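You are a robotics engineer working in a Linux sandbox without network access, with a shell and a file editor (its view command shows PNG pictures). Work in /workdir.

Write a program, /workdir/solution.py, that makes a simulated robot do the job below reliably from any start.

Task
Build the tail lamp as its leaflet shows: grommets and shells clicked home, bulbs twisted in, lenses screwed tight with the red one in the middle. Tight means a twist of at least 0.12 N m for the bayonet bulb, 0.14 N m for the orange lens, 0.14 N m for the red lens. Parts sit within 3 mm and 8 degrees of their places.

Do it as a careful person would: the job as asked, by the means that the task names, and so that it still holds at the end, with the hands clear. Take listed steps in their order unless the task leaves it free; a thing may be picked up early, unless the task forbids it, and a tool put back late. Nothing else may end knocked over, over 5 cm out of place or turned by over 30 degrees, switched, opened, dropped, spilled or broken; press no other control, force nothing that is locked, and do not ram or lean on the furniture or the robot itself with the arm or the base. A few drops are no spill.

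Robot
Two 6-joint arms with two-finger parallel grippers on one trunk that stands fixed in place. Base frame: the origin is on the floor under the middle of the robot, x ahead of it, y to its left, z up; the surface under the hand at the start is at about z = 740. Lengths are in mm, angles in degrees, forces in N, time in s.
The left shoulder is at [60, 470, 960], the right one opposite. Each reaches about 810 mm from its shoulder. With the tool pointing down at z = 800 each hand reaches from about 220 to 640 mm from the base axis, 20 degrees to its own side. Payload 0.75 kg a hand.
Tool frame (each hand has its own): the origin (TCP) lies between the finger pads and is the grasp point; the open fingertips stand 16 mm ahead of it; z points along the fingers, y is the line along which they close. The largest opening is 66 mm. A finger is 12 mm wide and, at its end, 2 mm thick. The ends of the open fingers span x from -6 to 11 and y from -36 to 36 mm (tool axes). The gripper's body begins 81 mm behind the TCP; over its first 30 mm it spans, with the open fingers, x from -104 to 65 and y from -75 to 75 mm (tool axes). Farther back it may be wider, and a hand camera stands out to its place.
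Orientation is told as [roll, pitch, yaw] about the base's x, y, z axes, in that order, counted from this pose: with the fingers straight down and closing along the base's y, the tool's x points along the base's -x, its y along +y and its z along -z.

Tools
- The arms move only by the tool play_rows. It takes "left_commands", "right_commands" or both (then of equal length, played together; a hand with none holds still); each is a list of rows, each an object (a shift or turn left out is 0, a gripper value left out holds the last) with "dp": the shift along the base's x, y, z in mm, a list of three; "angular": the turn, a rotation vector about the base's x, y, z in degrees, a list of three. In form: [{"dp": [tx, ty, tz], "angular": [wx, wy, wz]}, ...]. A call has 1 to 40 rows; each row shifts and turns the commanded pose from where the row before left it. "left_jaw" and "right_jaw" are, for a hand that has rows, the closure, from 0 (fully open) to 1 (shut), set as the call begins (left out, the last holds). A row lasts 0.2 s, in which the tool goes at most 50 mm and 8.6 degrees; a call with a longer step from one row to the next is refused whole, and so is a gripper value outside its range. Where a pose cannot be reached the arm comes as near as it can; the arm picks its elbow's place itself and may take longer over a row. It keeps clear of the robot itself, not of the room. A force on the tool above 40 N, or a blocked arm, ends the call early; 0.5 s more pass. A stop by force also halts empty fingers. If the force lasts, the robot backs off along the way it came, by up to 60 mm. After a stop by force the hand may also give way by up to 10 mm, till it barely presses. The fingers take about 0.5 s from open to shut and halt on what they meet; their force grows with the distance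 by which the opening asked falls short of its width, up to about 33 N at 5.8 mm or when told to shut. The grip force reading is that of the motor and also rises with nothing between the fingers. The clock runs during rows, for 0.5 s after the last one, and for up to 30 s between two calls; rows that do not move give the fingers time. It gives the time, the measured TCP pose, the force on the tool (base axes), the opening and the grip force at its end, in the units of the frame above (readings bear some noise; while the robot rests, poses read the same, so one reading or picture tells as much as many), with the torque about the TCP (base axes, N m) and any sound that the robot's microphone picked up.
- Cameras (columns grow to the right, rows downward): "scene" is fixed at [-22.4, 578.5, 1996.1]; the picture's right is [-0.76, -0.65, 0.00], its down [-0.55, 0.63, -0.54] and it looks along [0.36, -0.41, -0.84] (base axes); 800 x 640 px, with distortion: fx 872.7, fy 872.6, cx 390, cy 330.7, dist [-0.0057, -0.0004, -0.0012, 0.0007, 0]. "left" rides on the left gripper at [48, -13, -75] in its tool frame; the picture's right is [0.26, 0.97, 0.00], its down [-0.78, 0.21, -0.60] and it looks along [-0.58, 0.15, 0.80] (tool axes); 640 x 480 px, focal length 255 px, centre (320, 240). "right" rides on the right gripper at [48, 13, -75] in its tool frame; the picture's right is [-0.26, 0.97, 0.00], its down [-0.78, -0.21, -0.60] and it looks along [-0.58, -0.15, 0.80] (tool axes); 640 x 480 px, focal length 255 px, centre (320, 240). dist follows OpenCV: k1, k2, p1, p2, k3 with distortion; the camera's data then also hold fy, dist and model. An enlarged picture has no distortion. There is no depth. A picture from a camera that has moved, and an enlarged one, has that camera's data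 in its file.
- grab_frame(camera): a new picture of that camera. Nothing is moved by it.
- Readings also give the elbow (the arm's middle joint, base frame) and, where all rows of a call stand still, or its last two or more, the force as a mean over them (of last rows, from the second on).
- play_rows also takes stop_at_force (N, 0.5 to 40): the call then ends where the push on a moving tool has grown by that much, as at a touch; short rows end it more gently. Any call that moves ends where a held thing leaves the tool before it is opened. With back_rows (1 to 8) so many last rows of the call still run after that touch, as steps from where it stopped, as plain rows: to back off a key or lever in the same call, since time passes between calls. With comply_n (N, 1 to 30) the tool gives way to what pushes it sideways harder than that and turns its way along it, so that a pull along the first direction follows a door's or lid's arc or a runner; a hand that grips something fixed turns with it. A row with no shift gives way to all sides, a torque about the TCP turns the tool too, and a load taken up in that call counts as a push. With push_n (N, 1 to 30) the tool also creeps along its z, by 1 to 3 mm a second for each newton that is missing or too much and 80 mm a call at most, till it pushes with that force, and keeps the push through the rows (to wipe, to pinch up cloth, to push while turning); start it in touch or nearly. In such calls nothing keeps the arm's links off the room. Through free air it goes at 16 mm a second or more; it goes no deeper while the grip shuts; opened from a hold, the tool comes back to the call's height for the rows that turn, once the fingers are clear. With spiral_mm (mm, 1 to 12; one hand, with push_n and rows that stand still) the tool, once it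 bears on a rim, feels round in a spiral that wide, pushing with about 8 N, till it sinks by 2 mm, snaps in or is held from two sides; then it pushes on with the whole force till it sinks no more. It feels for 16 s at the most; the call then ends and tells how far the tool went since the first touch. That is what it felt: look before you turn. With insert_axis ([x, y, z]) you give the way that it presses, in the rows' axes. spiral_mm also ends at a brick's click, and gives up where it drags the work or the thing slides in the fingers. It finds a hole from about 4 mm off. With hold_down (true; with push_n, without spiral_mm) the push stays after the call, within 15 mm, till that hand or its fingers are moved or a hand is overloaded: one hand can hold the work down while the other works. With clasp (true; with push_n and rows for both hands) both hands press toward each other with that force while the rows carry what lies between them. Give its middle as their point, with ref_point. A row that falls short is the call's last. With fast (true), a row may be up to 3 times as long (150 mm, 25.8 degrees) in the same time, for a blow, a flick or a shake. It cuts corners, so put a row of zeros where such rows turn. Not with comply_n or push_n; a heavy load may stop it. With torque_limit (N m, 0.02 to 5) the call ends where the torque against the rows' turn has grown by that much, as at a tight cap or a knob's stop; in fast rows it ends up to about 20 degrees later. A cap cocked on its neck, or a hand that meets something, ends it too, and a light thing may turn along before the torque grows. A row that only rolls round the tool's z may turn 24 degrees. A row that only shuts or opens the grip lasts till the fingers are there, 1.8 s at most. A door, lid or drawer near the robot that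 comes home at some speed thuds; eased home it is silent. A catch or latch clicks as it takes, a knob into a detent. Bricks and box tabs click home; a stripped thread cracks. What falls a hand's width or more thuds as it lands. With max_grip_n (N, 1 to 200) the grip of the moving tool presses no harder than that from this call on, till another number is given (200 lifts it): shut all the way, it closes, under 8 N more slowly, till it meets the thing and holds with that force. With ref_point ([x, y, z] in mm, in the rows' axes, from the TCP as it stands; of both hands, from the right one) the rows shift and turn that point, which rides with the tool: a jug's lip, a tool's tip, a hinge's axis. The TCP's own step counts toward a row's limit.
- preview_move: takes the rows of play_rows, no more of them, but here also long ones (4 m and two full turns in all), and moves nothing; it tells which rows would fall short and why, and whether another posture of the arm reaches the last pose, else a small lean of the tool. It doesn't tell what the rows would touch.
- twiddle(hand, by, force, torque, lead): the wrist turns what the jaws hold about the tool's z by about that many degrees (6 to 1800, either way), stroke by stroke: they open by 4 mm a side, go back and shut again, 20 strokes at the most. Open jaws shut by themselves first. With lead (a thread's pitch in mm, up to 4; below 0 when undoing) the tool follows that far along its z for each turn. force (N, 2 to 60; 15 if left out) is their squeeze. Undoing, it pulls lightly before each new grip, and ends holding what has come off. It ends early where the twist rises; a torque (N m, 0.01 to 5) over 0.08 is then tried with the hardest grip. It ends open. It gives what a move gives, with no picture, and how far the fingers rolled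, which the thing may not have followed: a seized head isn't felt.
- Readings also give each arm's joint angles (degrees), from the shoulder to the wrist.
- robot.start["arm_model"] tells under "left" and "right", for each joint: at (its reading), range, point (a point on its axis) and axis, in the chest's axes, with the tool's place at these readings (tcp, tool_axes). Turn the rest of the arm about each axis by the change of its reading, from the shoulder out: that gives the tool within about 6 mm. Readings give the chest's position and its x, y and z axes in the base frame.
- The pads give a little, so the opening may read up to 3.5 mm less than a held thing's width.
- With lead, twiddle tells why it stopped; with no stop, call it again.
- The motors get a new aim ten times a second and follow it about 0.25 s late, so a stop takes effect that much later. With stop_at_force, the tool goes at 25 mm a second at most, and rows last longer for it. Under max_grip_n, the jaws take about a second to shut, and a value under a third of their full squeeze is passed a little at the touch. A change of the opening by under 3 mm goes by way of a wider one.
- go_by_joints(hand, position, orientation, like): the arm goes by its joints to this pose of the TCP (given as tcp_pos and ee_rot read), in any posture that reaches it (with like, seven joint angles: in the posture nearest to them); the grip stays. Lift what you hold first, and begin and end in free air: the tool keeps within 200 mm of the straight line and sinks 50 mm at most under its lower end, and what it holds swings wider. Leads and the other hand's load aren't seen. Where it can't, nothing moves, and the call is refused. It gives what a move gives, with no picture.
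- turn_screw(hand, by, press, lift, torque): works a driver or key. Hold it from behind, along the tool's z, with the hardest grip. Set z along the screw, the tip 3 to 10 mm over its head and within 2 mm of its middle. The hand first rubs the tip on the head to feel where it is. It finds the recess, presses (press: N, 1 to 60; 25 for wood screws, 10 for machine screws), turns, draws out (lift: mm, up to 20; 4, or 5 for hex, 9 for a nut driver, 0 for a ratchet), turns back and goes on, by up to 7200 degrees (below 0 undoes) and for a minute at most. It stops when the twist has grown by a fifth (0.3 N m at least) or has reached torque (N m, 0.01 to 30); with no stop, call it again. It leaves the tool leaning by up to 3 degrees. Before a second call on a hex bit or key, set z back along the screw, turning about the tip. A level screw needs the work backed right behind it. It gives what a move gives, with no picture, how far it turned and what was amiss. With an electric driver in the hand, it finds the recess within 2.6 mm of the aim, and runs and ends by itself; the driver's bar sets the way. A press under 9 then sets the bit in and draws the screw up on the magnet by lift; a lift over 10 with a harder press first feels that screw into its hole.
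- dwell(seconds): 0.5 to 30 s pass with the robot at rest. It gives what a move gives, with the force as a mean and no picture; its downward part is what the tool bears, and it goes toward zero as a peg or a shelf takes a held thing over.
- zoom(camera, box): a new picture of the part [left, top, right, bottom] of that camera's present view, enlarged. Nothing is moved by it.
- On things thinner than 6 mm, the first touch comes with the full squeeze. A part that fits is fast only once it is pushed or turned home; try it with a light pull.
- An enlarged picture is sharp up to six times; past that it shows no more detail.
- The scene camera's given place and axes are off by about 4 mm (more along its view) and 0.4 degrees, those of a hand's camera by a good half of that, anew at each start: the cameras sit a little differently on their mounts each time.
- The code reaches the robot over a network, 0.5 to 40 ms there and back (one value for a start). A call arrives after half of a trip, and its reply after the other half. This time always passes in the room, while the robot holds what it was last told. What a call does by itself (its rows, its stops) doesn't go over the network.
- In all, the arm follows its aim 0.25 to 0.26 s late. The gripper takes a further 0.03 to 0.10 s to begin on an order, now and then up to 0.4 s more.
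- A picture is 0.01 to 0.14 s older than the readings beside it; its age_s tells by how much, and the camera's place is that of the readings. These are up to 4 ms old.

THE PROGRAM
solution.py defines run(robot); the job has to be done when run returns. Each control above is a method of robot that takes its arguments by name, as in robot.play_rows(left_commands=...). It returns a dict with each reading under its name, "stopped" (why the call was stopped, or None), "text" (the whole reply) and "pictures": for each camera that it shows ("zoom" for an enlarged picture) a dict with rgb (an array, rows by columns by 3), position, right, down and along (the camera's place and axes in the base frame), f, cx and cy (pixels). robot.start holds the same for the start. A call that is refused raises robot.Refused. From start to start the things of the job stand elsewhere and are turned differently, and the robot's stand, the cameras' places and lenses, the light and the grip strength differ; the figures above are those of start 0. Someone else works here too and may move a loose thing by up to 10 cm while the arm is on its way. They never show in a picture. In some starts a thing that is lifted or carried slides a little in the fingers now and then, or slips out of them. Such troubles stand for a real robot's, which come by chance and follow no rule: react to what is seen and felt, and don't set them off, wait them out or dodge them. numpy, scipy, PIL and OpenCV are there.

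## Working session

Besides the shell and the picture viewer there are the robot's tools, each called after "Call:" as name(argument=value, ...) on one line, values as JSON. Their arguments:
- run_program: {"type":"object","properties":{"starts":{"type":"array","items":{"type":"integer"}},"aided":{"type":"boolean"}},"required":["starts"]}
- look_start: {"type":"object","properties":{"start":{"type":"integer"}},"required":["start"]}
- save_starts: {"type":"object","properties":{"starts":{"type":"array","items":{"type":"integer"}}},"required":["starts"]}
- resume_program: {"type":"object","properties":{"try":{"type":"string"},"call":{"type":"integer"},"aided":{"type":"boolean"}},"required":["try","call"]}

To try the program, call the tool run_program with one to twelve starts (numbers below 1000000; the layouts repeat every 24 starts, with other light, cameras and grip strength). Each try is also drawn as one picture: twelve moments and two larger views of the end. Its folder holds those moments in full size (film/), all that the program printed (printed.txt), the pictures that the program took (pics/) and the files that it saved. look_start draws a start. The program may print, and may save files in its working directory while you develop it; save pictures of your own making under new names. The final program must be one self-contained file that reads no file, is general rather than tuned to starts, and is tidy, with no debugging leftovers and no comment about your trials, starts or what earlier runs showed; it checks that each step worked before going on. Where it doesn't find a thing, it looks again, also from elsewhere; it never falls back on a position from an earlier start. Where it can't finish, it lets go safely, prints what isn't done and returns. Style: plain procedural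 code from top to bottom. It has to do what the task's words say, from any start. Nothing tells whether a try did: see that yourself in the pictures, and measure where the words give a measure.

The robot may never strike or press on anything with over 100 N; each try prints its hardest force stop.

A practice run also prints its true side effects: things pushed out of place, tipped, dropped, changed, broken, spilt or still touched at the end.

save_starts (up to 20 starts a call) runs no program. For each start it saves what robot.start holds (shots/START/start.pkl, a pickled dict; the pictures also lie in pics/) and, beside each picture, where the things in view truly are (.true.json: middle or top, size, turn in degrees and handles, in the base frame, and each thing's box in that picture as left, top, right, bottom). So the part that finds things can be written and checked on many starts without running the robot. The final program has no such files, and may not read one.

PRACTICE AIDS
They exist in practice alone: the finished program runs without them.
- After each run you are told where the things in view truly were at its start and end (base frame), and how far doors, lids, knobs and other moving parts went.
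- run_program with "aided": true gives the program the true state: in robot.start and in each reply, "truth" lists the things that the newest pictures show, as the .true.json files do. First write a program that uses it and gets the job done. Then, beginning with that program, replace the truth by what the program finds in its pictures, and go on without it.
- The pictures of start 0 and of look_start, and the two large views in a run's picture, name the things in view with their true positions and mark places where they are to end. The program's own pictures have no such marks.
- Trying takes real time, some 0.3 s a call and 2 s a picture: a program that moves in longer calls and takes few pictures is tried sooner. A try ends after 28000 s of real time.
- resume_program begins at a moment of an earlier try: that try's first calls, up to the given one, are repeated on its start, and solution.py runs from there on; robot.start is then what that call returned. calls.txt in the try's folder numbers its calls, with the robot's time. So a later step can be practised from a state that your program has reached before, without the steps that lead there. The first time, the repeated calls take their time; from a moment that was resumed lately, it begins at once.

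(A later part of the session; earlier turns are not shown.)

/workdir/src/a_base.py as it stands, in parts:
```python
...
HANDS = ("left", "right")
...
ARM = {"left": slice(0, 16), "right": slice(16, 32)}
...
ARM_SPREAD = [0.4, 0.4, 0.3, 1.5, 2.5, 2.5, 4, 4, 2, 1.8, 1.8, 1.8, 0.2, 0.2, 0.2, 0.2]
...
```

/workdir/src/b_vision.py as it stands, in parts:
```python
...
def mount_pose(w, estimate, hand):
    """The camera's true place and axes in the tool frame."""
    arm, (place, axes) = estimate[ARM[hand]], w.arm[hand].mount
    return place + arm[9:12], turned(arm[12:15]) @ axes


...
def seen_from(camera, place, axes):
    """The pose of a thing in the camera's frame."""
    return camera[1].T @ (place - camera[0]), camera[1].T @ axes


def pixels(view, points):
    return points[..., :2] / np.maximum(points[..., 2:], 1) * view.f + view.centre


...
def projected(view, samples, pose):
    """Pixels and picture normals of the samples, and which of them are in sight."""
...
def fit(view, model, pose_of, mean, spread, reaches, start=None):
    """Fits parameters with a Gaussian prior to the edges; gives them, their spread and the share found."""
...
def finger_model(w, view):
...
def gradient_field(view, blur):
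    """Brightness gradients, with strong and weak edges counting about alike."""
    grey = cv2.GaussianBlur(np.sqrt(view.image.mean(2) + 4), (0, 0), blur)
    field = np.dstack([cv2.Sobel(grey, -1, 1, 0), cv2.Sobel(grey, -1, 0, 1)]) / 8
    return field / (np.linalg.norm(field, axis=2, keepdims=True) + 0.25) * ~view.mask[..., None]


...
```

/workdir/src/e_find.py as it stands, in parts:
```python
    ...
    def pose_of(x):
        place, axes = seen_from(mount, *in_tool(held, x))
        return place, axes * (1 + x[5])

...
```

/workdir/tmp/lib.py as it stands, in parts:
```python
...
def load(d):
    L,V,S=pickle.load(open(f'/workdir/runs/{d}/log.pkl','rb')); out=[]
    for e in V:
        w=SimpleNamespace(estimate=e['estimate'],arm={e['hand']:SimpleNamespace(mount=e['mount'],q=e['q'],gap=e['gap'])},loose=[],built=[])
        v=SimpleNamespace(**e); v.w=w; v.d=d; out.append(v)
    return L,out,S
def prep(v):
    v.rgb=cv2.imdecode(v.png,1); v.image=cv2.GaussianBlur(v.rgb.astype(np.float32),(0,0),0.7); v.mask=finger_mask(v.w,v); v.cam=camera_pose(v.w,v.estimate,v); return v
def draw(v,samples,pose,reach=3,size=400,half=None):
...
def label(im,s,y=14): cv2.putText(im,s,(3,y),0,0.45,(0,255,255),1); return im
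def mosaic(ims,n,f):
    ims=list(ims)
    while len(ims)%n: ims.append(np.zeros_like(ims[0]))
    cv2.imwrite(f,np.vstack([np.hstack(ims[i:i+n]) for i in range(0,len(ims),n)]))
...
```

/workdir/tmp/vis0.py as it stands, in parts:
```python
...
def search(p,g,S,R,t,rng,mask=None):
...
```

View /workdir/tmp/c42.png

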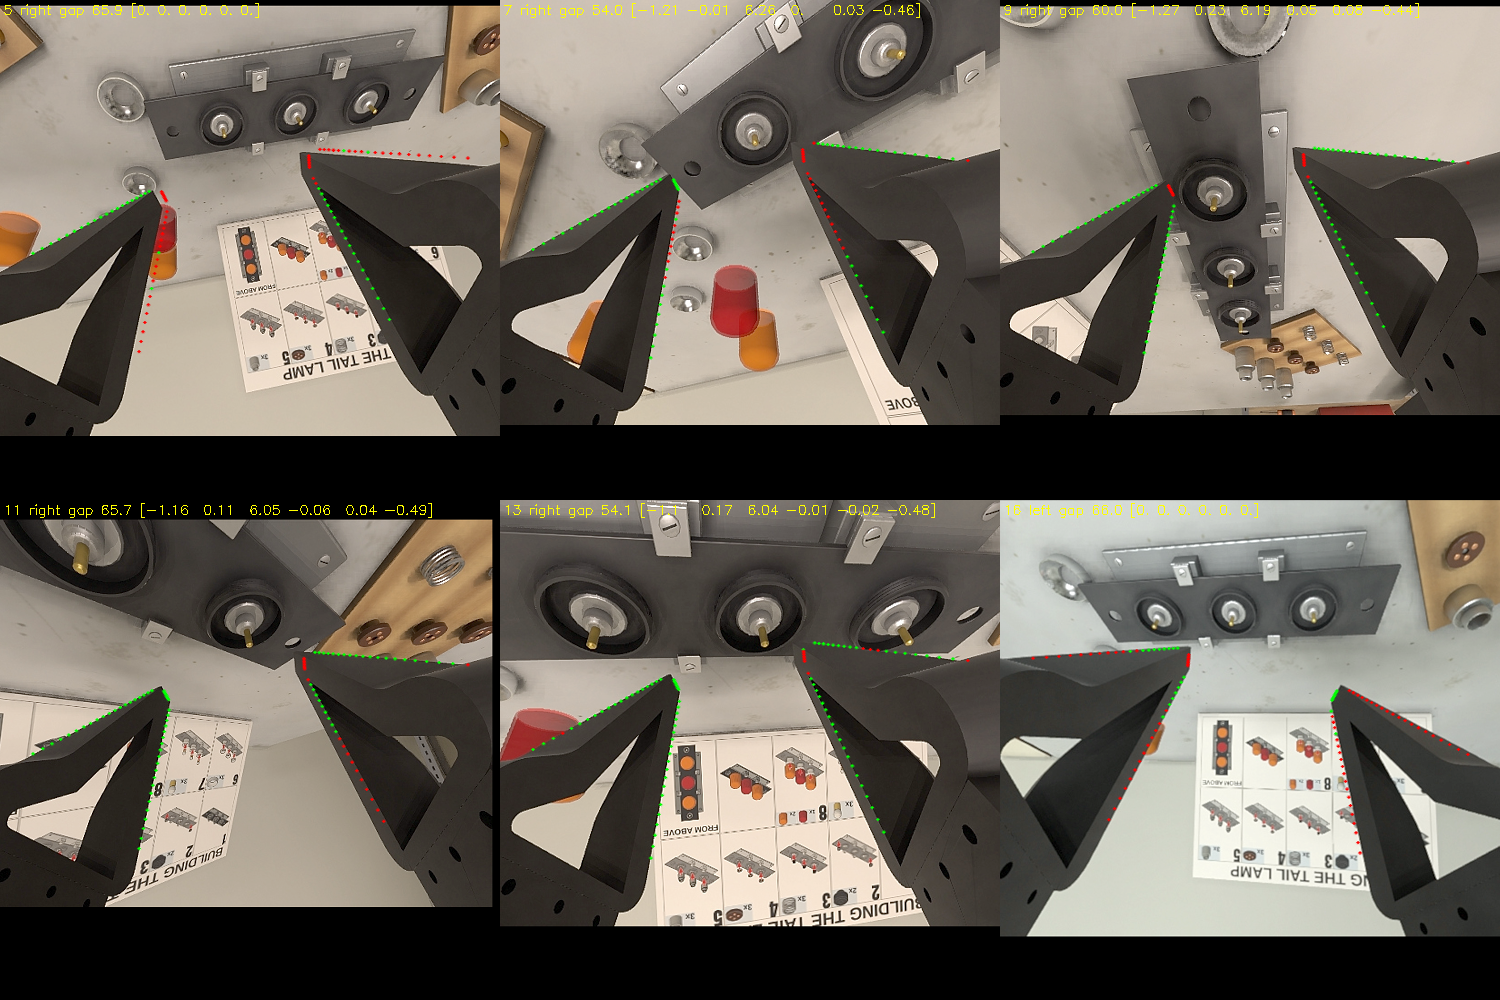

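```bash
cd /workdir; sed -n '/STEP 19/,/STEP 22/p' runs/027_start32/notes.txt | cut -c1-200
```

```text
[472 589s] ==== STEP 19 put_in bulb 82.0
[475 600s] locate bulb left tilt 35 35 [ 379.1 -155.7  742.5] [ 1.   0.8 -1.5] merit 1.64 TRUE [378.0, -146.0, 762.0] tilt 0
[481 607s] at part True [-0.4  0.  -1.1] 0.8
[482 608s] shut 17.5 [ 0.1 -0.4 -0.7] -0.7
[485 614s] plate 0.94 [ 0.4 -0.2  0.3] tilt 35 q [ 33.8  33.9  87.6  32.3  36.5 -61.4]
[486 614s] held bulb near [1.8 0.5 1.1 0.8 0.5] 0.005 1.32 far [0.7 0.3 2.  0.7 0.2] -0.007 1.32
[493 620s] held bulb near [-0.   0.1 -0.   0.   0.5] 0.005 1.28 far [ 0.3  0.  -0.3  0.2 -0.1] 0.009 1.27
[493 620s]   sink [0.4 0.6 7.2] 0.8 17.5
[494 621s]   sink [0.5 0.1 6.1] 1.9 17.5
[495 622s] HEARD pop
[495 622s]   sink [-1.5  0.3  1.9] 1.0 17.5
[496 623s]   sink [ 0.3 -0.4  2.4] 1.6 17.5
[497 624s]   sink [ 0.3 -0.7 -0. ] 0.1 17.5
[500 627s] seated? bulb [ 0.8 -1.4  0.6] merit 1.37 TRUE [495.0, 107.0, 810.0] tilt 0
[502 631s] over left 0 plate 0.98 [-0.2  0.2 -0.2]
[505 634s] HEARD snap
[505 634s]   sink [0.3 0.  2.5] 1.4 39.6
[506 635s]   sink [ 0.5 -0.2  2. ] 6.5 39.6
[507 638s] ==== STEP 20 put_in bulb 0.0
[510 647s] locate bulb right tilt 23 23 [ 416.2 -235.7  742.8] [ 1.4  2.5 -1.2] merit 1.34 TRUE [418.0, -227.0, 762.0] tilt 0
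[515 653s] at part True [ 0.1 -0.5  0.6] 1.7
[516 654s] shut 17.4 [ 0.3 -0.2  0.4] 0.1
[519 661s] plate 0.97 [ 0.1 -0.   0. ] tilt 23 q [46.4 55.2 41.   6.6 60.7  0.7]
[520 661s] held bulb near [ 1.5 -0.2  0.  -0.7 -0.9] 0.010 1.37 far [ 0.2 -0.2  0.6 -3.  -1. ] 0.011 1.39
[528 667s] held bulb near [-0.2 -0.2  0.2 -0.2 -0.6] 0.011 1.33 far [-1.2 -0.   0.5 -2.3 -0.3] 0.014 1.38
[528 667s]   sink [0.1 0.5 8. ] 0.6 17.4
[529 669s]   sink [0.3 0.6 7.8] 1.4 17.4
[530 670s]   sink [0.1 0.5 4.9] 0.7 17.4
[531 670s]   sink [0.8 0.8 3.9] 0.8 17.4
[532 671s]   sink [1.2 1.1 3. ] 2.8 17.4
[533 672s] HEARD pop
[533 672s]   sink [-0.7 -1.3  1. ] 0.7 17.4
[534 673s]   sink [-0.4 -0.6 -3.6] 0.6 17.4
[537 676s] seated? bulb [1.3 0.8 0.3] merit 1.48 TRUE [495.0, 25.0, 810.0] tilt 0
[543 682s] HEARD snap
[543 682s]   sink [-0.2  0.7  2.8] 6.8 39.5
[544 684s] ==== STEP 21 put_in bulb -82.0
[546 688s] locate bulb right tilt 8 8 [ 398.6 -195.9  742.8] [ 2.2  1.7 -1.2] merit 1.48 TRUE [399.0, -186.0, 762.0] tilt 0
[551 693s] at part True [-0.3 -0.2 -0.5] 1.6
[552 695s] shut 17.6 [ 1.  -0.5 -0.1] 0.0
[555 700s] plate 0.93 [-0.  -0.2 -0.1] tilt 8 q [41.2 52.7 43.4  6.1 75.8  0.9]
[556 700s] held bulb near [ 0.8 -0.2  0.2 -1.4 -4.7] 0.020 1.23 far [-0.6 -0.1  2.6 -1.8 -5.1] -0.001 1.27
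[561 705s] held bulb near [-0.1 -0.4  0.1  0.2 -1. ] 0.010 1.33 far [-0.4  0.   0.7 -0.1 -0.3] 0.011 1.32
[561 705s]   sink [-0.3  0.3  8.4] 1.0 17.6
[562 706s]   sink [-0.4 -0.   7.2] 0.8 17.6
[563 707s]   sink [0.3 0.5 5.4] 0.8 17.6
[564 708s]   sink [0.2 1.1 2.2] 0.9 17.6
[565 709s]   sink [0.5 0.8 2. ] 1.5 17.6
[566 710s] HEARD pop
[566 710s]   sink [-1.4 -1.  -1.2] -0.8 17.6
[569 713s] seated? bulb [0.5 0.1 2.2] merit 1.45 TRUE [495.0, -57.0, 810.0] tilt 0
[572 717s] HEARD snap
[572 717s]   sink [-0.4  0.4  2.6] 2.4 39.6
[573 718s]   sink [-0.3  0.4  2.4] 5.5 39.6
[574 720s] ==== STEP 22 tighten bulb 82.0
```

```bash
cd /workdir; ls shots | wc -l; ls shots | tr '\n' ' '; ls runs | tr '\n' ' ' | cut -c1-1500; cat > tmp/cam2.py <<'E'
from lib import *
def search_camera(w, view, samples):
    field = gradient_field(view, 1.5)
    place, axes = seen_from(mount_pose(w, w.estimate, view.hand), np.zeros(3), np.eye(3))
    shifts = np.mgrid[-7:7.1:0.7, -7:7.1:0.7, -8:8.1:1].reshape(3, -1).T
    normal = projected(view, samples, (place, axes))[1]
    at = pixels(view, (place - shifts @ axes.T)[:, None] + samples[:, :3] @ axes.T)
    score = (cv2.remap(field, at.astype(np.float32), None, cv2.INTER_LINEAR) * normal).sum(2).mean(1) - 0.001*(shifts**2).sum(1)
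    start = w.estimate.copy()
    start[ARM[view.hand]][9:12] += shifts[score.argmax()]
    return start, score.max()
ims=[]
for d in sorted(glob.glob('/workdir/runs/027_*')):
    L,V,S=load(os.path.basename(d))
    for hand in HANDS:
        vs=[v for v in V[:10] if v.hand==hand]
        v=prep(vs[0]); w=v.w; w.spread=np.diag(np.r_[ARM_SPREAD, ARM_SPREAD, 100, 100, 0.3, 10] ** 2)
        final=V[11].estimate[ARM[hand]][9:12]
        out=[]
        for v in vs:
            prep(v); v.mask[:]=False
            s=finger_model(w,v); pose_of=lambda x: seen_from(mount_pose(w, x, hand), np.zeros(3), np.eye(3))
            if not out:
                old=fit(v,lambda e:s,pose_of,w.estimate,w.spread,(12,8,5,3,2))
                st,sc=search_camera(w,v,s)
            x,sp,f=fit(v,lambda e:s,pose_of,w.estimate,w.spread,(4,3,2,2) if not out else (3,2,2),None if out else st)
            if not out: first=x[ARM[hand]][9:12]; ims.append(label(draw(v,s,pose_of(x),2,size=330),d[-2:]+hand))
            out.append(f); w.estimate,w.spread=x,sp
        print(d[-2:],hand[0],'old',old[0][ARM[hand]][9:12],'%.2f'%old[2],'search',st[ARM[hand]][9:12],'%.2f'%sc,'first',first,'last',x[ARM[hand]][9:12],np.array(out))
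mosaic(ims[12:],4,'cam2.png')
E
cd tmp; python3 cam2.py
```

```text
24
0 1 10 11 12 13 14 15 16 17 18 19 2 20 21 22 23 3 4 5 6 7 8 9 003_start4 004_start14 005_start4 006_start4 007_start15 007_start21 007_start4 007_start9 008_start21 009_start15 009_start9 010_start9 011_start0 011_start3 011_start9 012_start9 013_start9 014_start9 015_start9 016_start0 016_start9 017_start0 017_start21 017_start9 018_start0 018_start21 018_start9 019_start0 019_start21 019_start9 020_start9 021_start9 022_start0 023_start1 023_start10 023_start11 023_start12 023_start15 023_start16 023_start18 023_start2 023_start5 023_start6 023_start7 023_start8 024_start1 024_start2 024_start5 025_start1 026_start1 026_start2 026_start3 026_start4 026_start5 026_start6 027_start24 027_start26 027_start27 027_start28 027_start30 027_start31 027_start32 027_start33 027_start39 027_start42 027_start43 027_start47 
24 l old [ 1.49  0.64 -0.71] 1.00 search [1.4 0.7 0. ] 0.80 first [ 1.5   0.65 -0.71] last [ 1.45  0.69 -0.82] [1.   0.96 1.   1.   0.98]
24 r old [-2.35 -2.3   3.87] 1.00 search [-2.1 -2.8  4. ] 0.76 first [-2.35 -2.31  3.86] last [-2.38 -2.26  3.85] [1.   0.9  1.   0.98 0.96]
26 l old [-1.06  1.35 -0.93] 1.00 search [-1.4  1.4  0. ] 0.82 first [-1.06  1.35 -0.92] last [-1.27  1.45 -0.62] [1.   0.96 1.   0.98 1.  ]
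26 r old [ 1.37 -1.16 -0.1 ] 1.00 search [ 1.4 -1.4  0. ] 0.80 first [ 1.37 -1.16 -0.08] last [ 1.17 -1.11  0.09] [1.   0.9  0.92 0.9  0.96]
27 l old [1.   1.63 1.06] 0.99 search [0.7 2.1 2. ] 0.83 first [1.   1.63 1.05] last [0.98 1.5  1.17] [0.99 0.99 1.   0.98 1.  ]
27 r old [ 1.28  0.41 -1.75] 0.98 search [ 1.4  0.7 -2. ] 0.77 first [ 1.28  0.41 -1.74] last [ 1.19  0.42 -1.65] [0.98 0.88 0.92 0.97 0.96]
28 l old [-0.6  -1.42 -1.66] 1.00 search [-0.7 -1.4 -1. ] 0.82 first [-0.6  -1.42 -1.65] last [-0.48 -1.51 -1.88] [1.   0.98 1.   0.97 0.99]
28 r old [-3.27 -0.22 -0.05] 0.99 search [-3.5  0.   0. ] 0.80 first [-3.26 -0.22 -0.05] last [-3.32 -0.24  0.16] [0.99 0.85 1.   0.93 0.9 ]
30 l old [ 2.48 -2.34  1.15] 0.99 search [ 2.8 -2.1  1. ] 0.82 first [ 2.48 -2.34  1.16] last [ 2.29 -2.31  1.46] [0.99 0.96 1.   0.99 1.  ]
30 r old [-0.74 -1.76  1.  ] 0.99 search [-0.7 -1.4  1. ] 0.79 first [-0.74 -1.75  1.02] last [-0.75 -1.84  0.89] [0.99 0.82 0.92 0.97 0.92]
31 l old [-1.13 -1.96 -0.71] 0.99 search [-1.4 -2.1  0. ] 0.79 first [-1.13 -1.96 -0.7 ] last [-1.18 -1.84 -0.62] [0.99 0.95 0.99 0.97 0.99]
31 r old [-1.77 -1.57  1.08] 1.00 search [-2.1 -1.4  2. ] 0.79 first [-1.77 -1.57  1.07] last [-1.88 -1.55  1.33] [1.   1.   0.91 0.98 0.91]
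32 l old [-2.94 -0.65  3.33] 0.99 search [-2.8 -0.7  3. ] 0.80 first [-2.94 -0.66  3.34] last [-3.   -0.72  3.49] [0.99 0.97 1.   0.98 0.96]
32 r old [ 0.47 -0.39 -1.5 ] 1.00 search [ 0.  -0.7 -1. ] 0.83 first [ 0.47 -0.39 -1.5 ] last [ 0.6  -0.28 -1.73] [1.   0.9  1.   0.96 0.9 ]
33 l old [-0.83 -1.93  0.89] 1.00 search [-0.7 -2.1  1. ] 0.83 first [-0.84 -1.93  0.88] last [-0.91 -1.91  0.93] [1.   0.97 1.   0.99 1.  ]
33 r old [-1.38 -1.43  3.32] 1.00 search [-1.4 -1.4  3. ] 0.79 first [-1.38 -1.42  3.32] last [-1.39 -1.13  3.32] [1.   0.88 0.93 1.   0.96]
39 l old [-0.91 -0.1   2.02] 0.99 search [-0.7  0.   2. ] 0.81 first [-0.91 -0.1   2.01] last [-0.89 -0.08  2.01] [0.99 1.   1.   0.99 0.98]
39 r old [-0.92 -0.02  3.07] 1.00 search [-0.7  0.   2. ] 0.81 first [-0.92 -0.02  3.06] last [-0.89  0.02  3.15] [1.   0.92 0.99 0.97 0.92]
42 l old [-0.38 -0.62 -0.77] 1.00 search [-0.7 -0.7  0. ] 0.83 first [-0.39 -0.62 -0.77] last [-0.45 -0.61 -0.71] [1.   0.98 1.   1.   0.98]
42 r old [-1.2   0.02  6.3 ] 0.89 search [0.7 3.5 0. ] 0.79 first [ 0.66  3.41 -0.42] last [ 0.63  3.52 -0.4 ] [1.   0.86 0.92 1.   0.92]
43 l old [-1.16  0.14 -2.54] 1.00 search [-1.4  0.  -2. ] 0.82 first [-1.16  0.14 -2.54] last [-1.26  0.11 -2.64] [1.   0.99 1.   0.99 0.97]
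43 r old [ 1.56 -1.87 -6.01] 0.99 search [ 1.4 -2.1 -5. ] 0.76 first [ 1.56 -1.86 -6.  ] last [ 1.35 -1.89 -5.61] [0.99 0.88 1.   0.99 0.96]
47 l old [ 1.12  0.22 -3.82] 1.00 search [ 0.7  0.  -3. ] 0.81 first [ 1.13  0.23 -3.82] last [ 1.18  0.26 -3.87] [1.   1.   1.   0.98 1.  ]
47 r old [-2.08 -1.13 -0.43] 0.93 search [-2.1 -1.4  0. ] 0.74 first [-2.09 -1.12 -0.43] last [-2.3  -0.95 -0.06] [0.93 0.79 0.99 0.96 0.88]
```

```bash
cd /workdir; cat > tmp/stat1.py <<'E'
import re,glob,sys,collections,numpy as np
pat=sys.argv[1]
feel=collections.Counter(); n=collections.Counter(); seated=collections.defaultdict(list); loc=collections.defaultdict(list); shut=collections.defaultdict(list)
for f in sorted(glob.glob(f'/workdir/runs/{pat}/notes.txt')):
    step=None
    for l in open(f):
        m=re.search(r'==== STEP (\d+) (\w+) (.*) (\S+)$',l)
        if m: step=(m[2],m[3]); n[step]+=1; felt=False
        if '  feel' in l: feel[step+('steps',)]+=1; feel[step+('cases',)]+=not felt; felt=True
        m=re.search(r'seated\? (.*) \[(.*?)\] merit (\S+)',l)
        if m: x=np.array(m[2].split(),float); seated[m[1]].append([np.hypot(*x[:2]),x[2],float(m[3])])
        m=re.search(r'locate (.*) (left|right) .*merit (\S+)',l)
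        if m: loc[m[1]].append(float(m[3]))
        m=re.search(r'\] shut (\S+) \[(.*?)\]',l)
        if m: shut[step[1]].append([float(m[1])]+list(map(float,m[2].split())))
np.set_printoptions(precision=2,suppress=True,linewidth=200)
print(feel)
for k,v in seated.items(): v=np.array(v); print('seated',k,len(v),'xy max %.1f'%v[:,0].max(),'z',v[:,1].min(),v[:,1].max(),'merit',np.sort(v[:,2])[:4],np.median(v[:,2]))
for k,v in loc.items(): print('locate',k,len(v),np.sort(v)[:8])
for k,v in shut.items(): v=np.array(v); print('shut',k,len(v),v.min(0),v.max(0))
E
python3 tmp/stat1.py '027_*'; for d in runs/027_*; do echo -n "$d: "; awk '/==== STEP/{if(t!="")printf "%s ", t; t=""} /  turn/{t=$NF} END{print t}' $d/notes.txt; done; grep -h "^\[.*\] held" runs/027_*/notes.txt | awk '{print}' | python3 -c "
import sys,re,numpy as np
for l in sys.stdin:
    m=re.search(r'held (.*) near \[(.*?)\] (\S+) (\S+) far \[(.*?)\] (\S+) (\S+)',l)
    if float(m[7])>float(m[4])+0.15 or max(float(m[4]),float(m[7]))<0.95: print(l.strip())
"
```

```text
Counter({('put_in', 'bulb', 'steps'): 10, ('put_in', 'reflector', 'steps'): 6, ('put_in', 'bulb', 'cases'): 6, ('put_in', 'reflector', 'cases'): 3, ('put_in', 'red lens', 'steps'): 3, ('put_in', 'grommet', 'steps'): 3, ('put_in', 'spring', 'steps'): 2, ('put_in', 'grommet', 'cases'): 2, ('put_in', 'spring', 'cases'): 1, ('put_in', 'red lens', 'cases'): 1})
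seated grommet 22 xy max 0.7 z -0.5 0.9 merit [1.48 1.48 1.54 1.54] 1.6
seated spring 33 xy max 2.7 z -2.5 1.4 merit [1.21 1.27 1.36 1.39] 1.62
seated rivet disc 33 xy max 1.6 z -0.6 1.5 merit [1.64 1.65 1.65 1.66] 1.73
seated shell 33 xy max 1.1 z 0.7 3.1 merit [1.6  1.61 1.62 1.63] 1.75
seated reflector 33 xy max 1.0 z -0.1 1.1 merit [1.2  1.24 1.27 1.28] 1.45
seated bulb 33 xy max 2.4 z -0.2 3.0 merit [1.21 1.25 1.25 1.31] 1.39
seated orange lens 22 xy max 0.7 z -0.4 1.1 merit [1.84 1.84 1.87 1.88] 1.93
seated red lens 11 xy max 0.7 z -0.4 0.6 merit [1.73 1.92 1.93 1.93] 1.94
locate grommet 73 [1.84 1.85 1.86 1.86 1.86 1.86 1.86 1.86]
locate spring 35 [0.14 1.39 1.39 1.46 1.49 1.49 1.49 1.5 ]
locate rivet disc 33 [1.62 1.63 1.64 1.64 1.64 1.65 1.65 1.67]
locate shell 33 [1.39 1.4  1.51 1.51 1.52 1.53 1.54 1.55]
locate reflector 35 [-0.    0.    1.04  1.21  1.23  1.23  1.28  1.28]
locate bulb 34 [1.26 1.26 1.3  1.34 1.35 1.37 1.37 1.37]
locate orange lens 23 [1.28 1.33 1.81 1.87 1.87 1.87 1.88 1.89]
locate red lens 13 [0.4  1.37 1.37 1.87 1.91 1.92 1.93 1.94]
shut grommet 33 [20.3 -1.1 -1.4 -1.9] [21.1  2.4  1.   1.7]
shut spring 34 [ 1.1 -1.5 -1.8 -1.8] [16.8  1.5  1.5  1.6]
shut rivet disc 33 [23.8 -2.  -1.4 -0.8] [24.9  1.9  0.9  2.2]
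shut shell 33 [29.4 -1.2 -2.8 -2.3] [30.6  1.7  0.9  1.5]
shut reflector 33 [40.7 -1.6 -0.8 -1.1] [42.3  1.8  1.6  1.6]
shut bulb 33 [16.7 -0.9 -1.  -2.3] [17.6  2.1  1.7  4.3]
shut orange lens 23 [55.  -1.2 -1.7 -1.4] [56.3  1.8  1.4  3.2]
shut red lens 12 [54.9 -1.  -1.3 -2. ] [56.1  0.9  2.3  3.3]
runs/027_start24: 0.24 0.22 0.2 0.64 0.61 0.3
runs/027_start26: 0.25 0.22 0.2 0.26 0.59 0.26
runs/027_start27: 0.26 0.26 0.27 0.26 0.26 0.26
runs/027_start28: 0.24 0.22 0.22 0.27 0.26 0.26
runs/027_start30: 0.28 0.29 0.21 0.51 0.41 0.26
runs/027_start31: 0.31 0.29 0.26 0.26 0.54 0.26
runs/027_start32: 0.2 0.22 0.24 0.33 0.27 0.43
runs/027_start33: 0.26 0.21 0.24 0.48 0.26 0.3
runs/027_start39: 0.21 0.2 0.2 0.27 0.35 0.27
runs/027_start42: 
runs/027_start43: 0.23 0.31 0.21 0.26 0.27 0.28
runs/027_start47: 0.24 0.29 0.23 0.27 0.31 0.28
[684 906s] held orange lens near [ 1.9 -0.9  1.2 -2.3  1.7] 0.000 1.07 far [-6.5  0.   1.  -2.5  1. ] 0.005 1.41
[715 942s] held red lens near [-1.9 -0.  -2.1  1.1 -0.6] -0.007 1.16 far [-0.7 -0.2 -4.6  0.8 -0.5] 0.003 1.76
[435 545s] held reflector near [-2.4  0.4 -1.4 -0.7 -0.3] -0.001 0.64 far [ 0.5 -0.2 -6.5  2.4  0.1] -0.003 1.04
[646 825s] held red lens near [ 1.6 -0.3 -1.1 -2.8 -0.6] 0.001 1.26 far [ 1.3 -0.1  2.3  0.4  0.5] -0.000 1.64
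[211 295s] held rivet disc near [ 0.8  0.3 -1.1  1.2  1.2] -0.000 0.67 far [-0.2  0.3 -4.3 -2.6  0. ] -0.000 1.70
[703 900s] held orange lens near [-0.6  0.5  1.4  0.9  2.2] 0.001 1.13 far [-3.3 -0.1  4.2 -0.9  0.3] 0.001 1.53
[105 173s] held grommet near [-2.  -0.4 -0.  -0.  -0. ] -0.014 0.26 far [ 2.   0.2  4.4 -0.  -0. ] -0.015 1.49
[676 881s] held red lens near [-0.4 -0.1 -1.   2.1 -0.9] -0.001 0.75 far [-0.6 -0.  -6.   2.4 -0.8] -0.002 1.78
[758 987s] held orange lens near [-0.3 -0.   1.2  2.9  1.6] 0.001 1.22 far [ 0.1 -0.2  1.2  5.3 -0.1] 0.003 1.72
[726 943s] held red lens near [ 2.1  0.1 -1.4  0.6  2.1] -0.003 0.92 far [ 1.6 -0.  -3.9 -4.7  0.5] -0.004 1.59
[134 203s] held spring near [1.5 0.3 1.2 0.  0. ] 0.015 1.13 far [-0.1  0.   2.2 -4.  -0. ] -0.006 1.28
[473 604s] held bulb near [ 2.2  0.1  1.  -1.5 -2.1] -0.004 0.67 far [ 0.1  0.3  5.5  0.5 -0.1] -0.003 1.27
```

```bash
cd /workdir; for d in runs/027_*; do echo "$d: "; awk '/==== STEP/{if(t!="")print s, t; t=""; s=$5" "$7" "$8} / shut/{if(t!="")t=t" |"} /  turn/{t=t" "int($NF*100+0.5)} END{if(t!="")print s, t}' $d/notes.txt | awk '{n=length($0); if(n>130) print substr($0,1,50)" ... "substr($0,n-80); else print}'; done | head -70; sed -n '/STEP 1[9]/,/STEP 20/p' runs/027_start43/notes.txt | cut -c1-160 | head -12; grep -B8 "held grommet near \[-2.  -0.4" runs/027_*/notes.txt | cut -c1-200
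```

```text
runs/027_start24: 
22 bulb 82.0  -1 -1 5 6 4 4 8 11 19 24
23 bulb 0.0  1 5 2 3 5 1 12 15 15 22
24 bulb -82.0  0 2 1 2 0 4 5 14 11 20
28 orange lens  3 6 1 3 2 2 4 4 | 5 5 7 4 6 4 5 3 | 9 5 0 6 4 3 4 3 | 6 8 3 5 4 7 5 5 | 5 5 6 6 4 1 6 7 | 6 7 4 2 1 5 4 20 | 64
29 red lens  4 5 0 3 5 6 6 | 5 3 3 5 4 7 2 | 3 2 3 ...  6 8 | 3 2 3 4 2 6 -2 | 5 1 5 2 3 6 10 | 1 2 5 5 7 4 2 | 5 3 -1 4 6 11 18 | 23 61
30 orange lens  1 0 4 7 1 7 2 5 3 0 | 2 3 2 8 3 5 4 1 3 5 | 4 0 3 4 4 5 5 5 5 2 | 3 4 3 4 4 3 4 5 0 4 | 3 4 5 6 4 4 4 12 23 30
runs/027_start26: 
22 bulb 82.0  5 1 1 0 6 11 19 25
23 bulb 0.0  0 6 2 4 0 5 10 22
24 bulb -82.0  6 1 2 0 8 11 12 20
28 orange lens  2 4 5 4 0 4 7 5 | -1 4 2 1 6 3 7 5 ...  | 4 6 3 2 3 7 10 5 | 1 7 5 4 -1 10 7 5 | 3 6 2 0 2 11 5 2 | 2 3 6 6 7 6 20 25 26
29 red lens  2 4 3 5 0 7 2 | 6 5 4 2 2 6 10 | 10 4 ... 5 3 | 6 6 0 0 4 6 7 | 5 6 2 4 7 6 8 | 6 3 6 4 4 1 4 | 4 2 4 5 6 2 6 | 16 25 25 59
30 orange lens  5 2 4 4 4 5 7 9 1 2 | 0 3 3 2 4 2 10 1 5 9 | 7 1 0 3 3 5 2 5 7 5 | 4 2 3 6 3 3 2 2 5 5 | 7 5 3 4 6 4 7 17 26
runs/027_start27: 
22 bulb 82.0  2 6 3 3 9 11 16 18 26
23 bulb 0.0  1 2 -1 2 -1 4 9 13 18 16 19 | 18 26
24 bulb -82.0  4 0 4 -3 4 2 9 11 19 19 15 | 27
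28 orange lens  4 4 3 3 5 6 3 9 | 8 5 4 2 0 9 2 3 | 3 4 4 7 6 1 4 4 | 4 3 3 5 4 5 2 7 | 9 3 6 0 5 7 5 7 | 4 2 5 5 3 3 17 26
29 red lens  2 1 4 5 5 4 8 | 4 3 2 3 8 0 7 | 4 2 3 ...  7 2 9 1 | 3 4 4 3 3 9 5 | 2 2 2 0 2 2 1 | 5 0 2 7 6 4 -1 | 5 6 4 3 3 9 6 | 24 26
30 orange lens  6 4 3 3 8 5 6 5 5 6 | 7 8 6 3 3 6 7 3 6 1 | 8 5 8 3 6 4 4 3 5 11 | 7 2 5 8 3 7 6 7 9 5 | 3 11 2 3 6 1 7 17 25 26
runs/027_start28: 
22 bulb 82.0  0 1 4 2 6 11 14 24
23 bulb 0.0  1 1 0 3 9 9 14 22
24 bulb -82.0  4 1 4 0 6 13 14 18 18 15 22
28 orange lens  1 7 7 4 6 1 2 3 9 5 | 8 4 3 4 2 2 5 8 4 2 | 9 11 2 3 3 3 5 6 2 1 | 8 9 4 5 0 7 3 3 1 5 | 6 2 4 0 4 5 1 17 27
29 red lens  1 5 2 4 3 8 8 | 8 5 0 4 4 4 2 | 7 5 5 2 2 7 6 | 3 1 3 6 6 7 5 | 4 3 5 3 -1 5 4 | 4 5 5 7 6 5 4 | 2 3 5 7 5 8 11 | 26
30 orange lens  10 6 5 3 3 4 3 4 0 -1 | 9 5 7 6 3 3 5 2 6 -3 | 3 8 6 3 4 4 3 4 5 3 | 10 9 4 5 4 3 -2 0 2 3 | 6 4 7 7 7 1 1 9 19 26
runs/027_start30: 
22 bulb 82.0  2 1 3 5 3 7 8 13 13 15 | 28
23 bulb 0.0  3 6 4 3 4 5 8 13 29
24 bulb -82.0  0 3 -1 0 5 10 15 21
28 orange lens  3 1 0 4 1 7 8 8 | 0 3 0 5 4 5 10 8 ... 1 1 3 8 1 4 6 | 0 2 3 0 4 5 10 0 | 1 3 0 3 5 8 10 8 | 2 2 0 1 0 2 8 20 | 21 24 51
29 red lens  7 5 3 3 2 8 6 | 5 3 2 3 6 5 5 | 7 5 3 ... 3 2 6 | 3 5 4 2 3 3 3 | 8 5 6 1 3 3 3 | 4 7 6 2 7 6 -2 | 1 9 3 3 3 3 5 | 13 23 41
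30 orange lens  5 3 2 2 3 0 2 2 6 3 | 5 1 0 5 3 4 4 5 0 7 | 3 -2 4 5 4 6 5 4 4 4 | -1 7 3 8 3 6 6 6 8 8 | -1 4 9 5 5 4 3 11 26
runs/027_start31: 
22 bulb 82.0  2 3 3 3 6 11 14 31
23 bulb 0.0  3 7 3 2 4 11 11 29
24 bulb -82.0  3 0 0 4 7 12 26
28 orange lens  5 5 1 6 4 3 5 7 | 5 2 3 3 6 1 3 3 | 9 3 5 3 2 4 7 11 | 6 1 0 6 2 8 4 12 | 5 3 4 2 5 7 4 6 | 3 2 5 4 3 6 8 22 | 26
29 red lens  7 2 7 5 5 0 8 | 7 9 2 5 7 7 8 | 5 4 2 ...  4 4 5 | 7 6 0 3 6 5 5 | 11 5 1 4 4 6 4 | 8 8 4 4 6 3 7 | 4 5 3 5 5 7 8 | 9 23 54
30 orange lens  4 2 6 2 2 1 2 6 1 3 | 1 7 0 7 3 4 6 4 6 6 | 6 1 7 5 6 4 3 1 5 6 | 4 -2 3 5 3 5 4 8 2 6 | 8 3 3 3 8 1 14 17 26
runs/027_start32: 
22 bulb 82.0  4 2 4 2 6 14 13 19 20
23 bulb 0.0  5 1 3 6 -2 1 4 12 22
24 bulb -82.0  2 3 -3 4 7 11 11 24
28 orange lens  7 7 5 5 2 6 5 1 5 8 | 1 5 8 6 5 0 5 4 6 2 | 7 7 9 4 2 4 7 2 3 6 | 0 7 3 3 7 8 2 7 8 6 | 5 3 6 2 1 2 3 17 21 33
29 red lens  7 5 5 9 8 4 9 | 10 4 3 6 5 6 -1 | 3 9 ...  5 3 3 5 6 | 6 7 3 6 4 4 9 | 6 5 2 0 6 7 7 | 6 5 3 6 3 4 8 | 11 5 3 7 2 5 15 | 27
30 orange lens  4 5 5 8 7 4 6 1 5 7 | 5 5 4 0 3 3 7 2 4 0 | 1 6 5 2 2 0 4 1 2 7 | 6 3 7 5 6 2 5 6 5 9 | 0 10 6 3 4 3 5 21 22 24 43
runs/027_start33: 
22 bulb 82.0  7 -1 8 -1 4 11 14 14 12 12 17 | 26
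23 bulb 0.0  3 3 2 3 4 8 10 17 21
24 bulb -82.0  2 5 0 4 8 8 14 17 14 17 15 14 | 24
28 orange lens  3 2 7 9 5 7 3 4 | 6 2 1 5 5 1 7 1  ... | 5 1 9 -3 4 2 7 0 | 9 4 5 2 4 4 5 5 | 8 6 4 7 4 7 3 7 | 4 7 4 1 8 9 5 19 | 25 48
29 red lens  0 -2 2 5 4 1 3 | 2 6 0 2 5 4 1 | 5 3 3 2 3 6 4 | 6 2 3 5 0 5 7 | 4 3 1 0 5 1 4 | 5 6 3 5 1 3 4 | 7 1 5 4 2 4 15 | 26
30 orange lens  0 0 3 -1 3 2 5 2 3 4 | 0 0 6 1 4 9 5 6 3 9 | 1 -1 4 6 2 3 2 6 8 6 | 1 5 3 5 1 5 4 3 6 3 | 3 6 4 2 7 6 12 24 30
runs/027_start39: 
22 bulb 82.0  4 1 2 1 4 5 13 17 21
23 bulb 0.0  -4 0 2 4 -1 6 6 13 20
24 bulb -82.0  3 3 0 3 5 6 14 19 20
28 orange lens  0 5 -3 1 -2 3 9 6 7 3 | 3 6 3 3 1 2 10 4 5 11 | 3 0 6 5 4 1 5 1 8 6 | 0 4 3 2 6 8 4 4 8 5 | 2 4 1 5 7 3 14 20 27
29 red lens  2 6 6 1 4 1 2 | 3 4 3 2 1 6 5 | 2 5 4 5 2 9 0 | 5 2 1 0 4 2 2 | 8 4 3 1 4 5 6 | 4 3 1 5 3 6 6 | 4 4 0 8 1 10 19 | 35
30 orange lens  -1 1 8 0 0 2 0 5 1 6 | 5 0 0 5 4 8 1 4 5 4 | 3 2 3 1 3 4 2 5 3 2 | 5 2 1 6 4 6 4 4 6 6 | 5 0 0 4 2 6 17 23 27
runs/027_start42: 
runs/027_start43: 
22 bulb 82.0  -2 2 2 4 7 9 10 15 19 23
23 bulb 0.0  2 2 1 1 3 2 5 9 12 13 | 17 31
24 bulb -82.0  1 4 -2 1 8 10 17 16 21
28 orange lens  10 2 3 6 4 2 3 5 3 5 | 0 6 1 5 5 5 2 5 3 1 | 5 6 2 4 2 0 3 3 0 6 | 6 5 5 6 4 2 3 6 6 4 | 6 4 3 3 5 3 7 12 25 26
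29 red lens  4 3 3 0 6 5 3 | 4 3 0 5 2 2 6 | 3 0 3 ...  | 6 2 0 3 3 -3 6 | 3 4 2 4 2 8 5 | 5 3 5 3 3 1 4 | 6 4 4 3 8 7 3 | 6 6 6 7 19 27
[459 580s] ==== STEP 19 put_in bulb 82.0
[462 591s] locate bulb left tilt 20 20 [403.5 -88.2 742.5] [ 0.9 -1.  -1.5] merit 1.49 TRUE [404.0, -87.0, 762.0] tilt 0
[468 597s] at part True [0.6 0.3 0.9] 1.3
[469 598s] shut 17.3 [ 1.6 -0.7  4.3] 0.3
[472 604s] plate 0.95 [0.  0.1 0. ] tilt 20 q [40.  35.8 77.5 -0.9 46.8 -1.9]
[473 604s] held bulb near [ 2.2  0.1  1.  -1.5 -2.1] -0.004 0.67 far [ 0.1  0.3  5.5  0.5 -0.1] -0.003 1.27
[478 608s] held bulb near [-0.2  0.1 -0.1 -0.6  0.3] -0.003 1.42 far [-0.5  0.   0.3 -0.8  0.2] -0.006 1.41
[478 608s]   sink [ 0.2 -0.6  8.3] 1.2 17.2
[479 610s]   sink [ 0.7 -0.8  7.3] 1.7 17.2
[480 610s]   sink [-0.3  0.3  5.5] 2.0 17.2
[481 611s] HEARD pop
[481 611s]   sink [-0.1  0.9  0.8] 0.6 17.2
runs/027_start31/notes.txt-[86 142s]   sink [0.5 0.  5.9] 0.5 20.5
runs/027_start31/notes.txt-[87 143s]   sink [ 0.5 -0.1  4.5] 0.6 20.5
runs/027_start31/notes.txt-[88 144s]   sink [0.5 0.1 3.2] 3.4 20.5
runs/027_start31/notes.txt-[89 145s]   sink [0.6 0.2 3.2] 6.1 20.5
runs/027_start31/notes.txt-[94 159s] locate grommet left tilt 2 2 [371.4  30.1 740.3] [1.4 0.1 0.3] merit 1.85 
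runs/027_start31/notes.txt-[100 166s] at part True [0.2 0.3 0.2] 1.3
runs/027_start31/notes.txt-[101 167s] shut 20.3 [ 2.  -0.9  1.7] 0.0
runs/027_start31/notes.txt-[104 173s] plate 0.95 [ 0.   0.2 -0.1] tilt 2 q [35.5 45.7 67.1 -1.3 65.3  2.8]
runs/027_start31/notes.txt:[105 173s] held grommet near [-2.  -0.4 -0.  -0.  -0. ] -0.014 0.26 far [ 2.   0.2  4.4 -0.  -0. ] -0.015 1.49
```

```bash
cd /workdir; cat > tmp/stat2.py <<'E'
import re,glob,sys,collections,numpy as np
pat,kind=sys.argv[1:3]
for f in sorted(glob.glob(f'/workdir/runs/{pat}/notes.txt')):
    step=None; out=[]
    for l in list(open(f))+['==== STEP 99 x x 0']:
        m=re.search(r'==== STEP (\d+) (\w+) (.*) (\S+)$',l)
        if m or 'seated?' in l:
            if out and (len(sys.argv)<4 or any(o in('F','POP') for o in out)): print(f.split('/')[-2][4:],step[0],' '.join(out))
            out=[]; step=(m[1],m[2],m[3]) if m else None
        if step and step[1:]==('put_in',kind):
            m=re.search(r'sink \[(.*?)\] (\S+)',l)
            if m: x=list(map(float,m[1].split())); out.append('%.1f,%.1f,%.1f/%.0f'%(*x,float(m[2])))
            if 'feel' in l: out.append('F')
            if 'pop' in l: out.append('POP')
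            if re.search(r'\] plate',l): out=['t'+re.search(r'tilt (-?\d+)',l)[1]]
E
python3 tmp/stat2.py '027_*' bulb | cut -c1-250; python3 tmp/stat2.py '027_*' reflector x | cut -c1-300
```

```text
start24 19 t23 0.5,-0.3,8.4/0 0.1,-0.1,6.1/1 0.3,-0.4,5.4/1 0.6,-0.4,3.4/2 0.7,-0.6,0.8/1 POP -0.5,0.6,-1.5/2
start24 20 t32 -0.6,-0.3,6.7/0 1.5,-0.7,7.9/1 -0.0,-0.8,6.3/1 0.1,-0.7,5.3/3 0.5,-0.5,4.6/2 1.3,-1.1,3.7/4 1.4,-1.1,3.6/4 1.1,-0.7,3.6/4 F 0.6,-0.2,3.6/4 0.6,-0.2,3.5/4 POP -1.0,1.2,-4.5/2
start24 21 t11 0.2,0.0,8.7/0 -0.1,-0.5,6.8/1 0.0,0.2,5.1/0 0.5,0.3,3.4/1 0.9,0.1,0.6/2 0.5,-0.2,-1.0/2
start26 19 t44 POP 0.1,0.2,3.8/1 0.1,0.1,3.6/1 0.2,0.2,0.8/2 0.1,0.4,-0.3/1
start26 20 t26 -0.3,-0.3,8.7/0 -0.9,-0.2,6.2/-0 -0.8,-0.2,5.8/1 0.5,-0.2,4.3/3 1.1,0.1,0.8/1 1.3,0.4,-0.5/2
start26 21 t11 0.1,-0.4,8.1/1 -0.7,-0.8,5.0/0 0.6,-0.6,3.5/3 1.4,0.9,3.5/2 1.2,-0.1,1.6/1 POP -1.3,-1.0,-0.7/1
start27 19 t20 0.2,-0.1,6.4/0 0.1,0.2,5.6/1 0.5,-0.3,4.1/1 1.4,-0.9,3.0/3 POP 0.3,-0.1,1.7/2 -0.1,0.3,0.2/2
start27 20 t32 -0.3,-0.6,7.4/0 0.2,-0.4,7.1/1 1.0,-1.1,5.4/2 0.3,-1.2,4.9/1 0.6,-0.4,4.5/3 0.9,-0.6,4.0/5 F 0.6,0.0,3.9/4 POP -1.0,0.5,-1.9/1
start27 21 t11 -0.6,-0.1,7.2/1 -0.5,-0.4,5.4/1 -0.4,-0.3,4.5/1 0.6,0.5,3.6/1 1.6,-0.2,-1.1/1
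start28 19 t41 -0.1,-0.0,9.7/0 -0.1,0.4,6.5/1 0.3,0.3,5.3/1 0.7,0.7,4.9/1 1.6,1.5,4.3/2 0.5,-0.9,2.2/2 0.8,0.1,1.8/2 0.7,-0.5,-1.2/1
start28 20 t23 -0.4,-0.1,8.3/1 -0.1,0.6,7.3/1 -0.0,0.7,4.9/1 0.8,-0.7,3.2/3 1.1,-0.4,2.7/3 POP 0.2,-1.4,-2.6/1
start28 21 t8 -0.6,-0.3,6.9/-0 -0.8,-0.5,6.8/1 -0.3,-0.1,4.0/-0 0.3,-0.3,2.2/0 1.2,0.4,0.6/2 1.3,0.2,-0.2/1
start30 19 t47 -0.4,0.3,5.1/1 0.0,0.1,4.4/2 0.5,0.2,3.6/3 0.6,-0.3,-0.5/1
start30 20 t26 0.1,0.1,6.6/1 0.3,-0.1,5.4/2 0.5,-0.1,4.0/1 1.0,-0.2,1.8/1 0.8,-0.3,1.4/2 0.8,-0.5,1.2/1 POP -0.6,-1.1,-3.1/0
start30 21 t11 -0.3,0.2,6.2/-0 -0.4,0.1,5.8/-0 -0.5,0.3,5.3/2 0.6,0.7,4.1/2 POP 0.8,-0.5,-0.2/0
start31 19 t32 -0.0,-0.0,9.3/1 -0.1,0.4,7.1/2 0.1,-0.6,5.8/3 0.5,-0.9,5.4/4 0.6,-1.1,5.0/5 F 0.3,-0.4,5.0/4 F -0.1,-1.6,4.6/5 F POP 0.8,-1.2,3.6/-0 -0.7,1.3,0.3/1
start31 20 t26 -0.2,0.4,8.3/1 -0.2,0.2,5.3/1 1.0,1.1,5.8/1 0.3,0.5,3.2/2 0.6,0.5,1.2/1 POP 0.3,0.1,0.5/0
start31 21 t11 0.5,0.3,9.0/0 1.1,0.5,8.9/1 -0.1,-0.3,6.9/1 -1.1,-0.3,4.1/2 -0.7,-0.4,3.8/2 -0.3,-0.7,-0.3/1
start32 19 t35 0.4,0.6,7.2/1 0.5,0.1,6.1/2 POP -1.5,0.3,1.9/1 0.3,-0.4,2.4/2 0.3,-0.7,-0.0/0
start32 20 t23 0.1,0.5,8.0/1 0.3,0.6,7.8/1 0.1,0.5,4.9/1 0.8,0.8,3.9/1 1.2,1.1,3.0/3 POP -0.7,-1.3,1.0/1 -0.4,-0.6,-3.6/1
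start32 21 t8 -0.3,0.3,8.4/1 -0.4,-0.0,7.2/1 0.3,0.5,5.4/1 0.2,1.1,2.2/1 0.5,0.8,2.0/2 POP -1.4,-1.0,-1.2/-1
start33 19 t44 -0.4,0.3,7.6/1 -0.3,0.5,6.9/1 -0.2,0.2,5.5/2 0.9,0.6,4.5/1 1.1,0.6,4.4/2 1.2,0.6,4.2/3 1.4,0.2,4.1/2 1.4,-0.0,4.0/3 POP -0.4,-1.5,-0.7/2
start33 20 t26 -0.1,-0.3,7.1/1 0.2,-0.8,6.2/1 0.3,1.4,6.3/2 1.2,-0.6,4.2/-0 1.3,-0.7,4.1/1 1.4,-0.0,3.4/2 1.4,-0.1,3.3/4 F 0.8,-0.6,3.2/2 1.1,-0.3,2.6/3 1.2,-0.1,2.4/4 1.2,-0.1,2.3/4 F 1.4,-1.1,0.0/2
start33 21 t11 -0.2,-0.5,6.5/0 -1.2,0.7,4.6/0 1.5,1.5,3.8/1 1.3,-0.1,2.5/0 1.2,-0.3,2.6/2 1.1,-0.5,2.7/1 1.0,-0.5,2.7/3 1.0,-0.5,2.6/4 F 1.0,-0.5,1.9/4 POP -1.2,-0.3,-0.6/1
start39 19 t23 0.4,-0.5,7.7/0 0.3,-0.5,7.5/1 0.9,-1.1,5.0/2 1.4,0.1,4.7/1 POP -1.6,0.4,3.5/1 -1.5,0.7,1.3/1 0.8,-0.6,0.4/1
start39 20 t23 POP 0.1,-0.4,4.7/1 0.4,0.2,4.8/2 1.0,0.8,2.4/0 -0.9,-1.7,-1.0/1
start39 21 t8 0.5,-0.1,7.4/-0 1.0,-0.1,3.7/-0 1.8,0.5,3.6/0 1.1,0.4,3.1/0 POP 1.3,0.8,2.4/1 -0.3,-1.0,-0.8/1
start43 19 t20 0.2,-0.6,8.3/1 0.7,-0.8,7.3/2 -0.3,0.3,5.5/2 POP -0.1,0.9,0.8/1 -0.5,0.9,0.0/1
start43 20 t23 -0.3,-0.3,9.5/1 0.8,0.4,6.9/0 0.7,1.6,5.5/1 -0.2,0.9,4.4/-0 0.2,1.1,4.2/1 0.4,0.6,4.0/3 0.8,0.8,3.6/4 1.0,1.0,3.1/4 POP -0.7,-1.8,-2.8/0
start43 21 t8 -0.6,-0.6,4.2/0 0.7,0.2,4.4/1 1.5,1.0,4.2/1 0.5,0.1,0.8/0 0.4,0.1,0.8/0 0.2,-0.2,-0.4/1
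start47 19 t44 -0.5,0.6,6.8/1 -0.8,0.6,6.5/2 0.0,-0.2,6.4/3 0.3,0.1,6.0/2 0.9,0.8,4.6/3 0.7,1.0,4.4/3 0.8,1.0,4.4/2 0.8,1.0,4.4/4 F 0.3,0.3,4.4/5 F 0.9,-0.2,4.4/4 POP -1.1,-1.7,-3.3/2
start47 20 t26 -0.4,-0.5,6.0/1 0.9,1.4,4.9/-0 1.8,0.7,4.5/1 0.9,1.1,3.8/1 0.4,0.5,1.8/1 0.3,0.5,0.7/1 0.2,0.3,0.6/2
start47 21 t8 -0.2,-0.6,5.5/0 -0.6,-0.6,5.3/0 0.5,0.4,3.4/0 1.1,0.9,3.3/1 0.6,0.5,3.0/0 0.9,1.0,2.6/1 0.9,1.1,2.4/3 POP -0.3,0.2,-0.6/2
start24 17 t26 POP -0.1,0.8,2.7/0 0.8,1.4,3.1/2 0.6,-0.6,1.3/0 0.8,-0.4,1.2/1 -0.3,-0.9,-2.3/1
start24 18 t11 -0.4,-0.0,7.8/1 -0.3,0.2,5.5/2 0.2,0.6,3.7/3 0.4,0.6,3.5/5 F -0.2,-0.1,3.4/4 F -0.1,-1.6,-0.2/1
start31 18 t11 -0.0,0.2,6.8/-1 -0.3,0.0,5.8/1 0.3,0.6,4.3/2 0.4,0.5,4.2/5 F -0.2,-0.1,4.0/7 F 1.0,-0.1,3.9/6 F -0.4,-0.5,0.6/1 -0.8,-0.5,-0.6/1
start32 18 t8 -0.4,-0.5,6.4/-1 -0.3,0.6,5.6/1 0.9,0.9,4.9/0 0.9,0.5,4.2/3 0.9,0.6,3.9/9 F -1.2,-0.9,0.5/-0
start47 16 t44 0.3,0.4,5.2/1 0.5,0.6,5.2/1 1.1,0.9,4.7/1 1.0,0.6,4.2/1 0.1,0.5,3.4/2 0.1,0.5,3.4/2 0.4,0.6,1.7/2 0.3,0.8,0.7/2 POP -0.6,-0.5,-2.2/2
```

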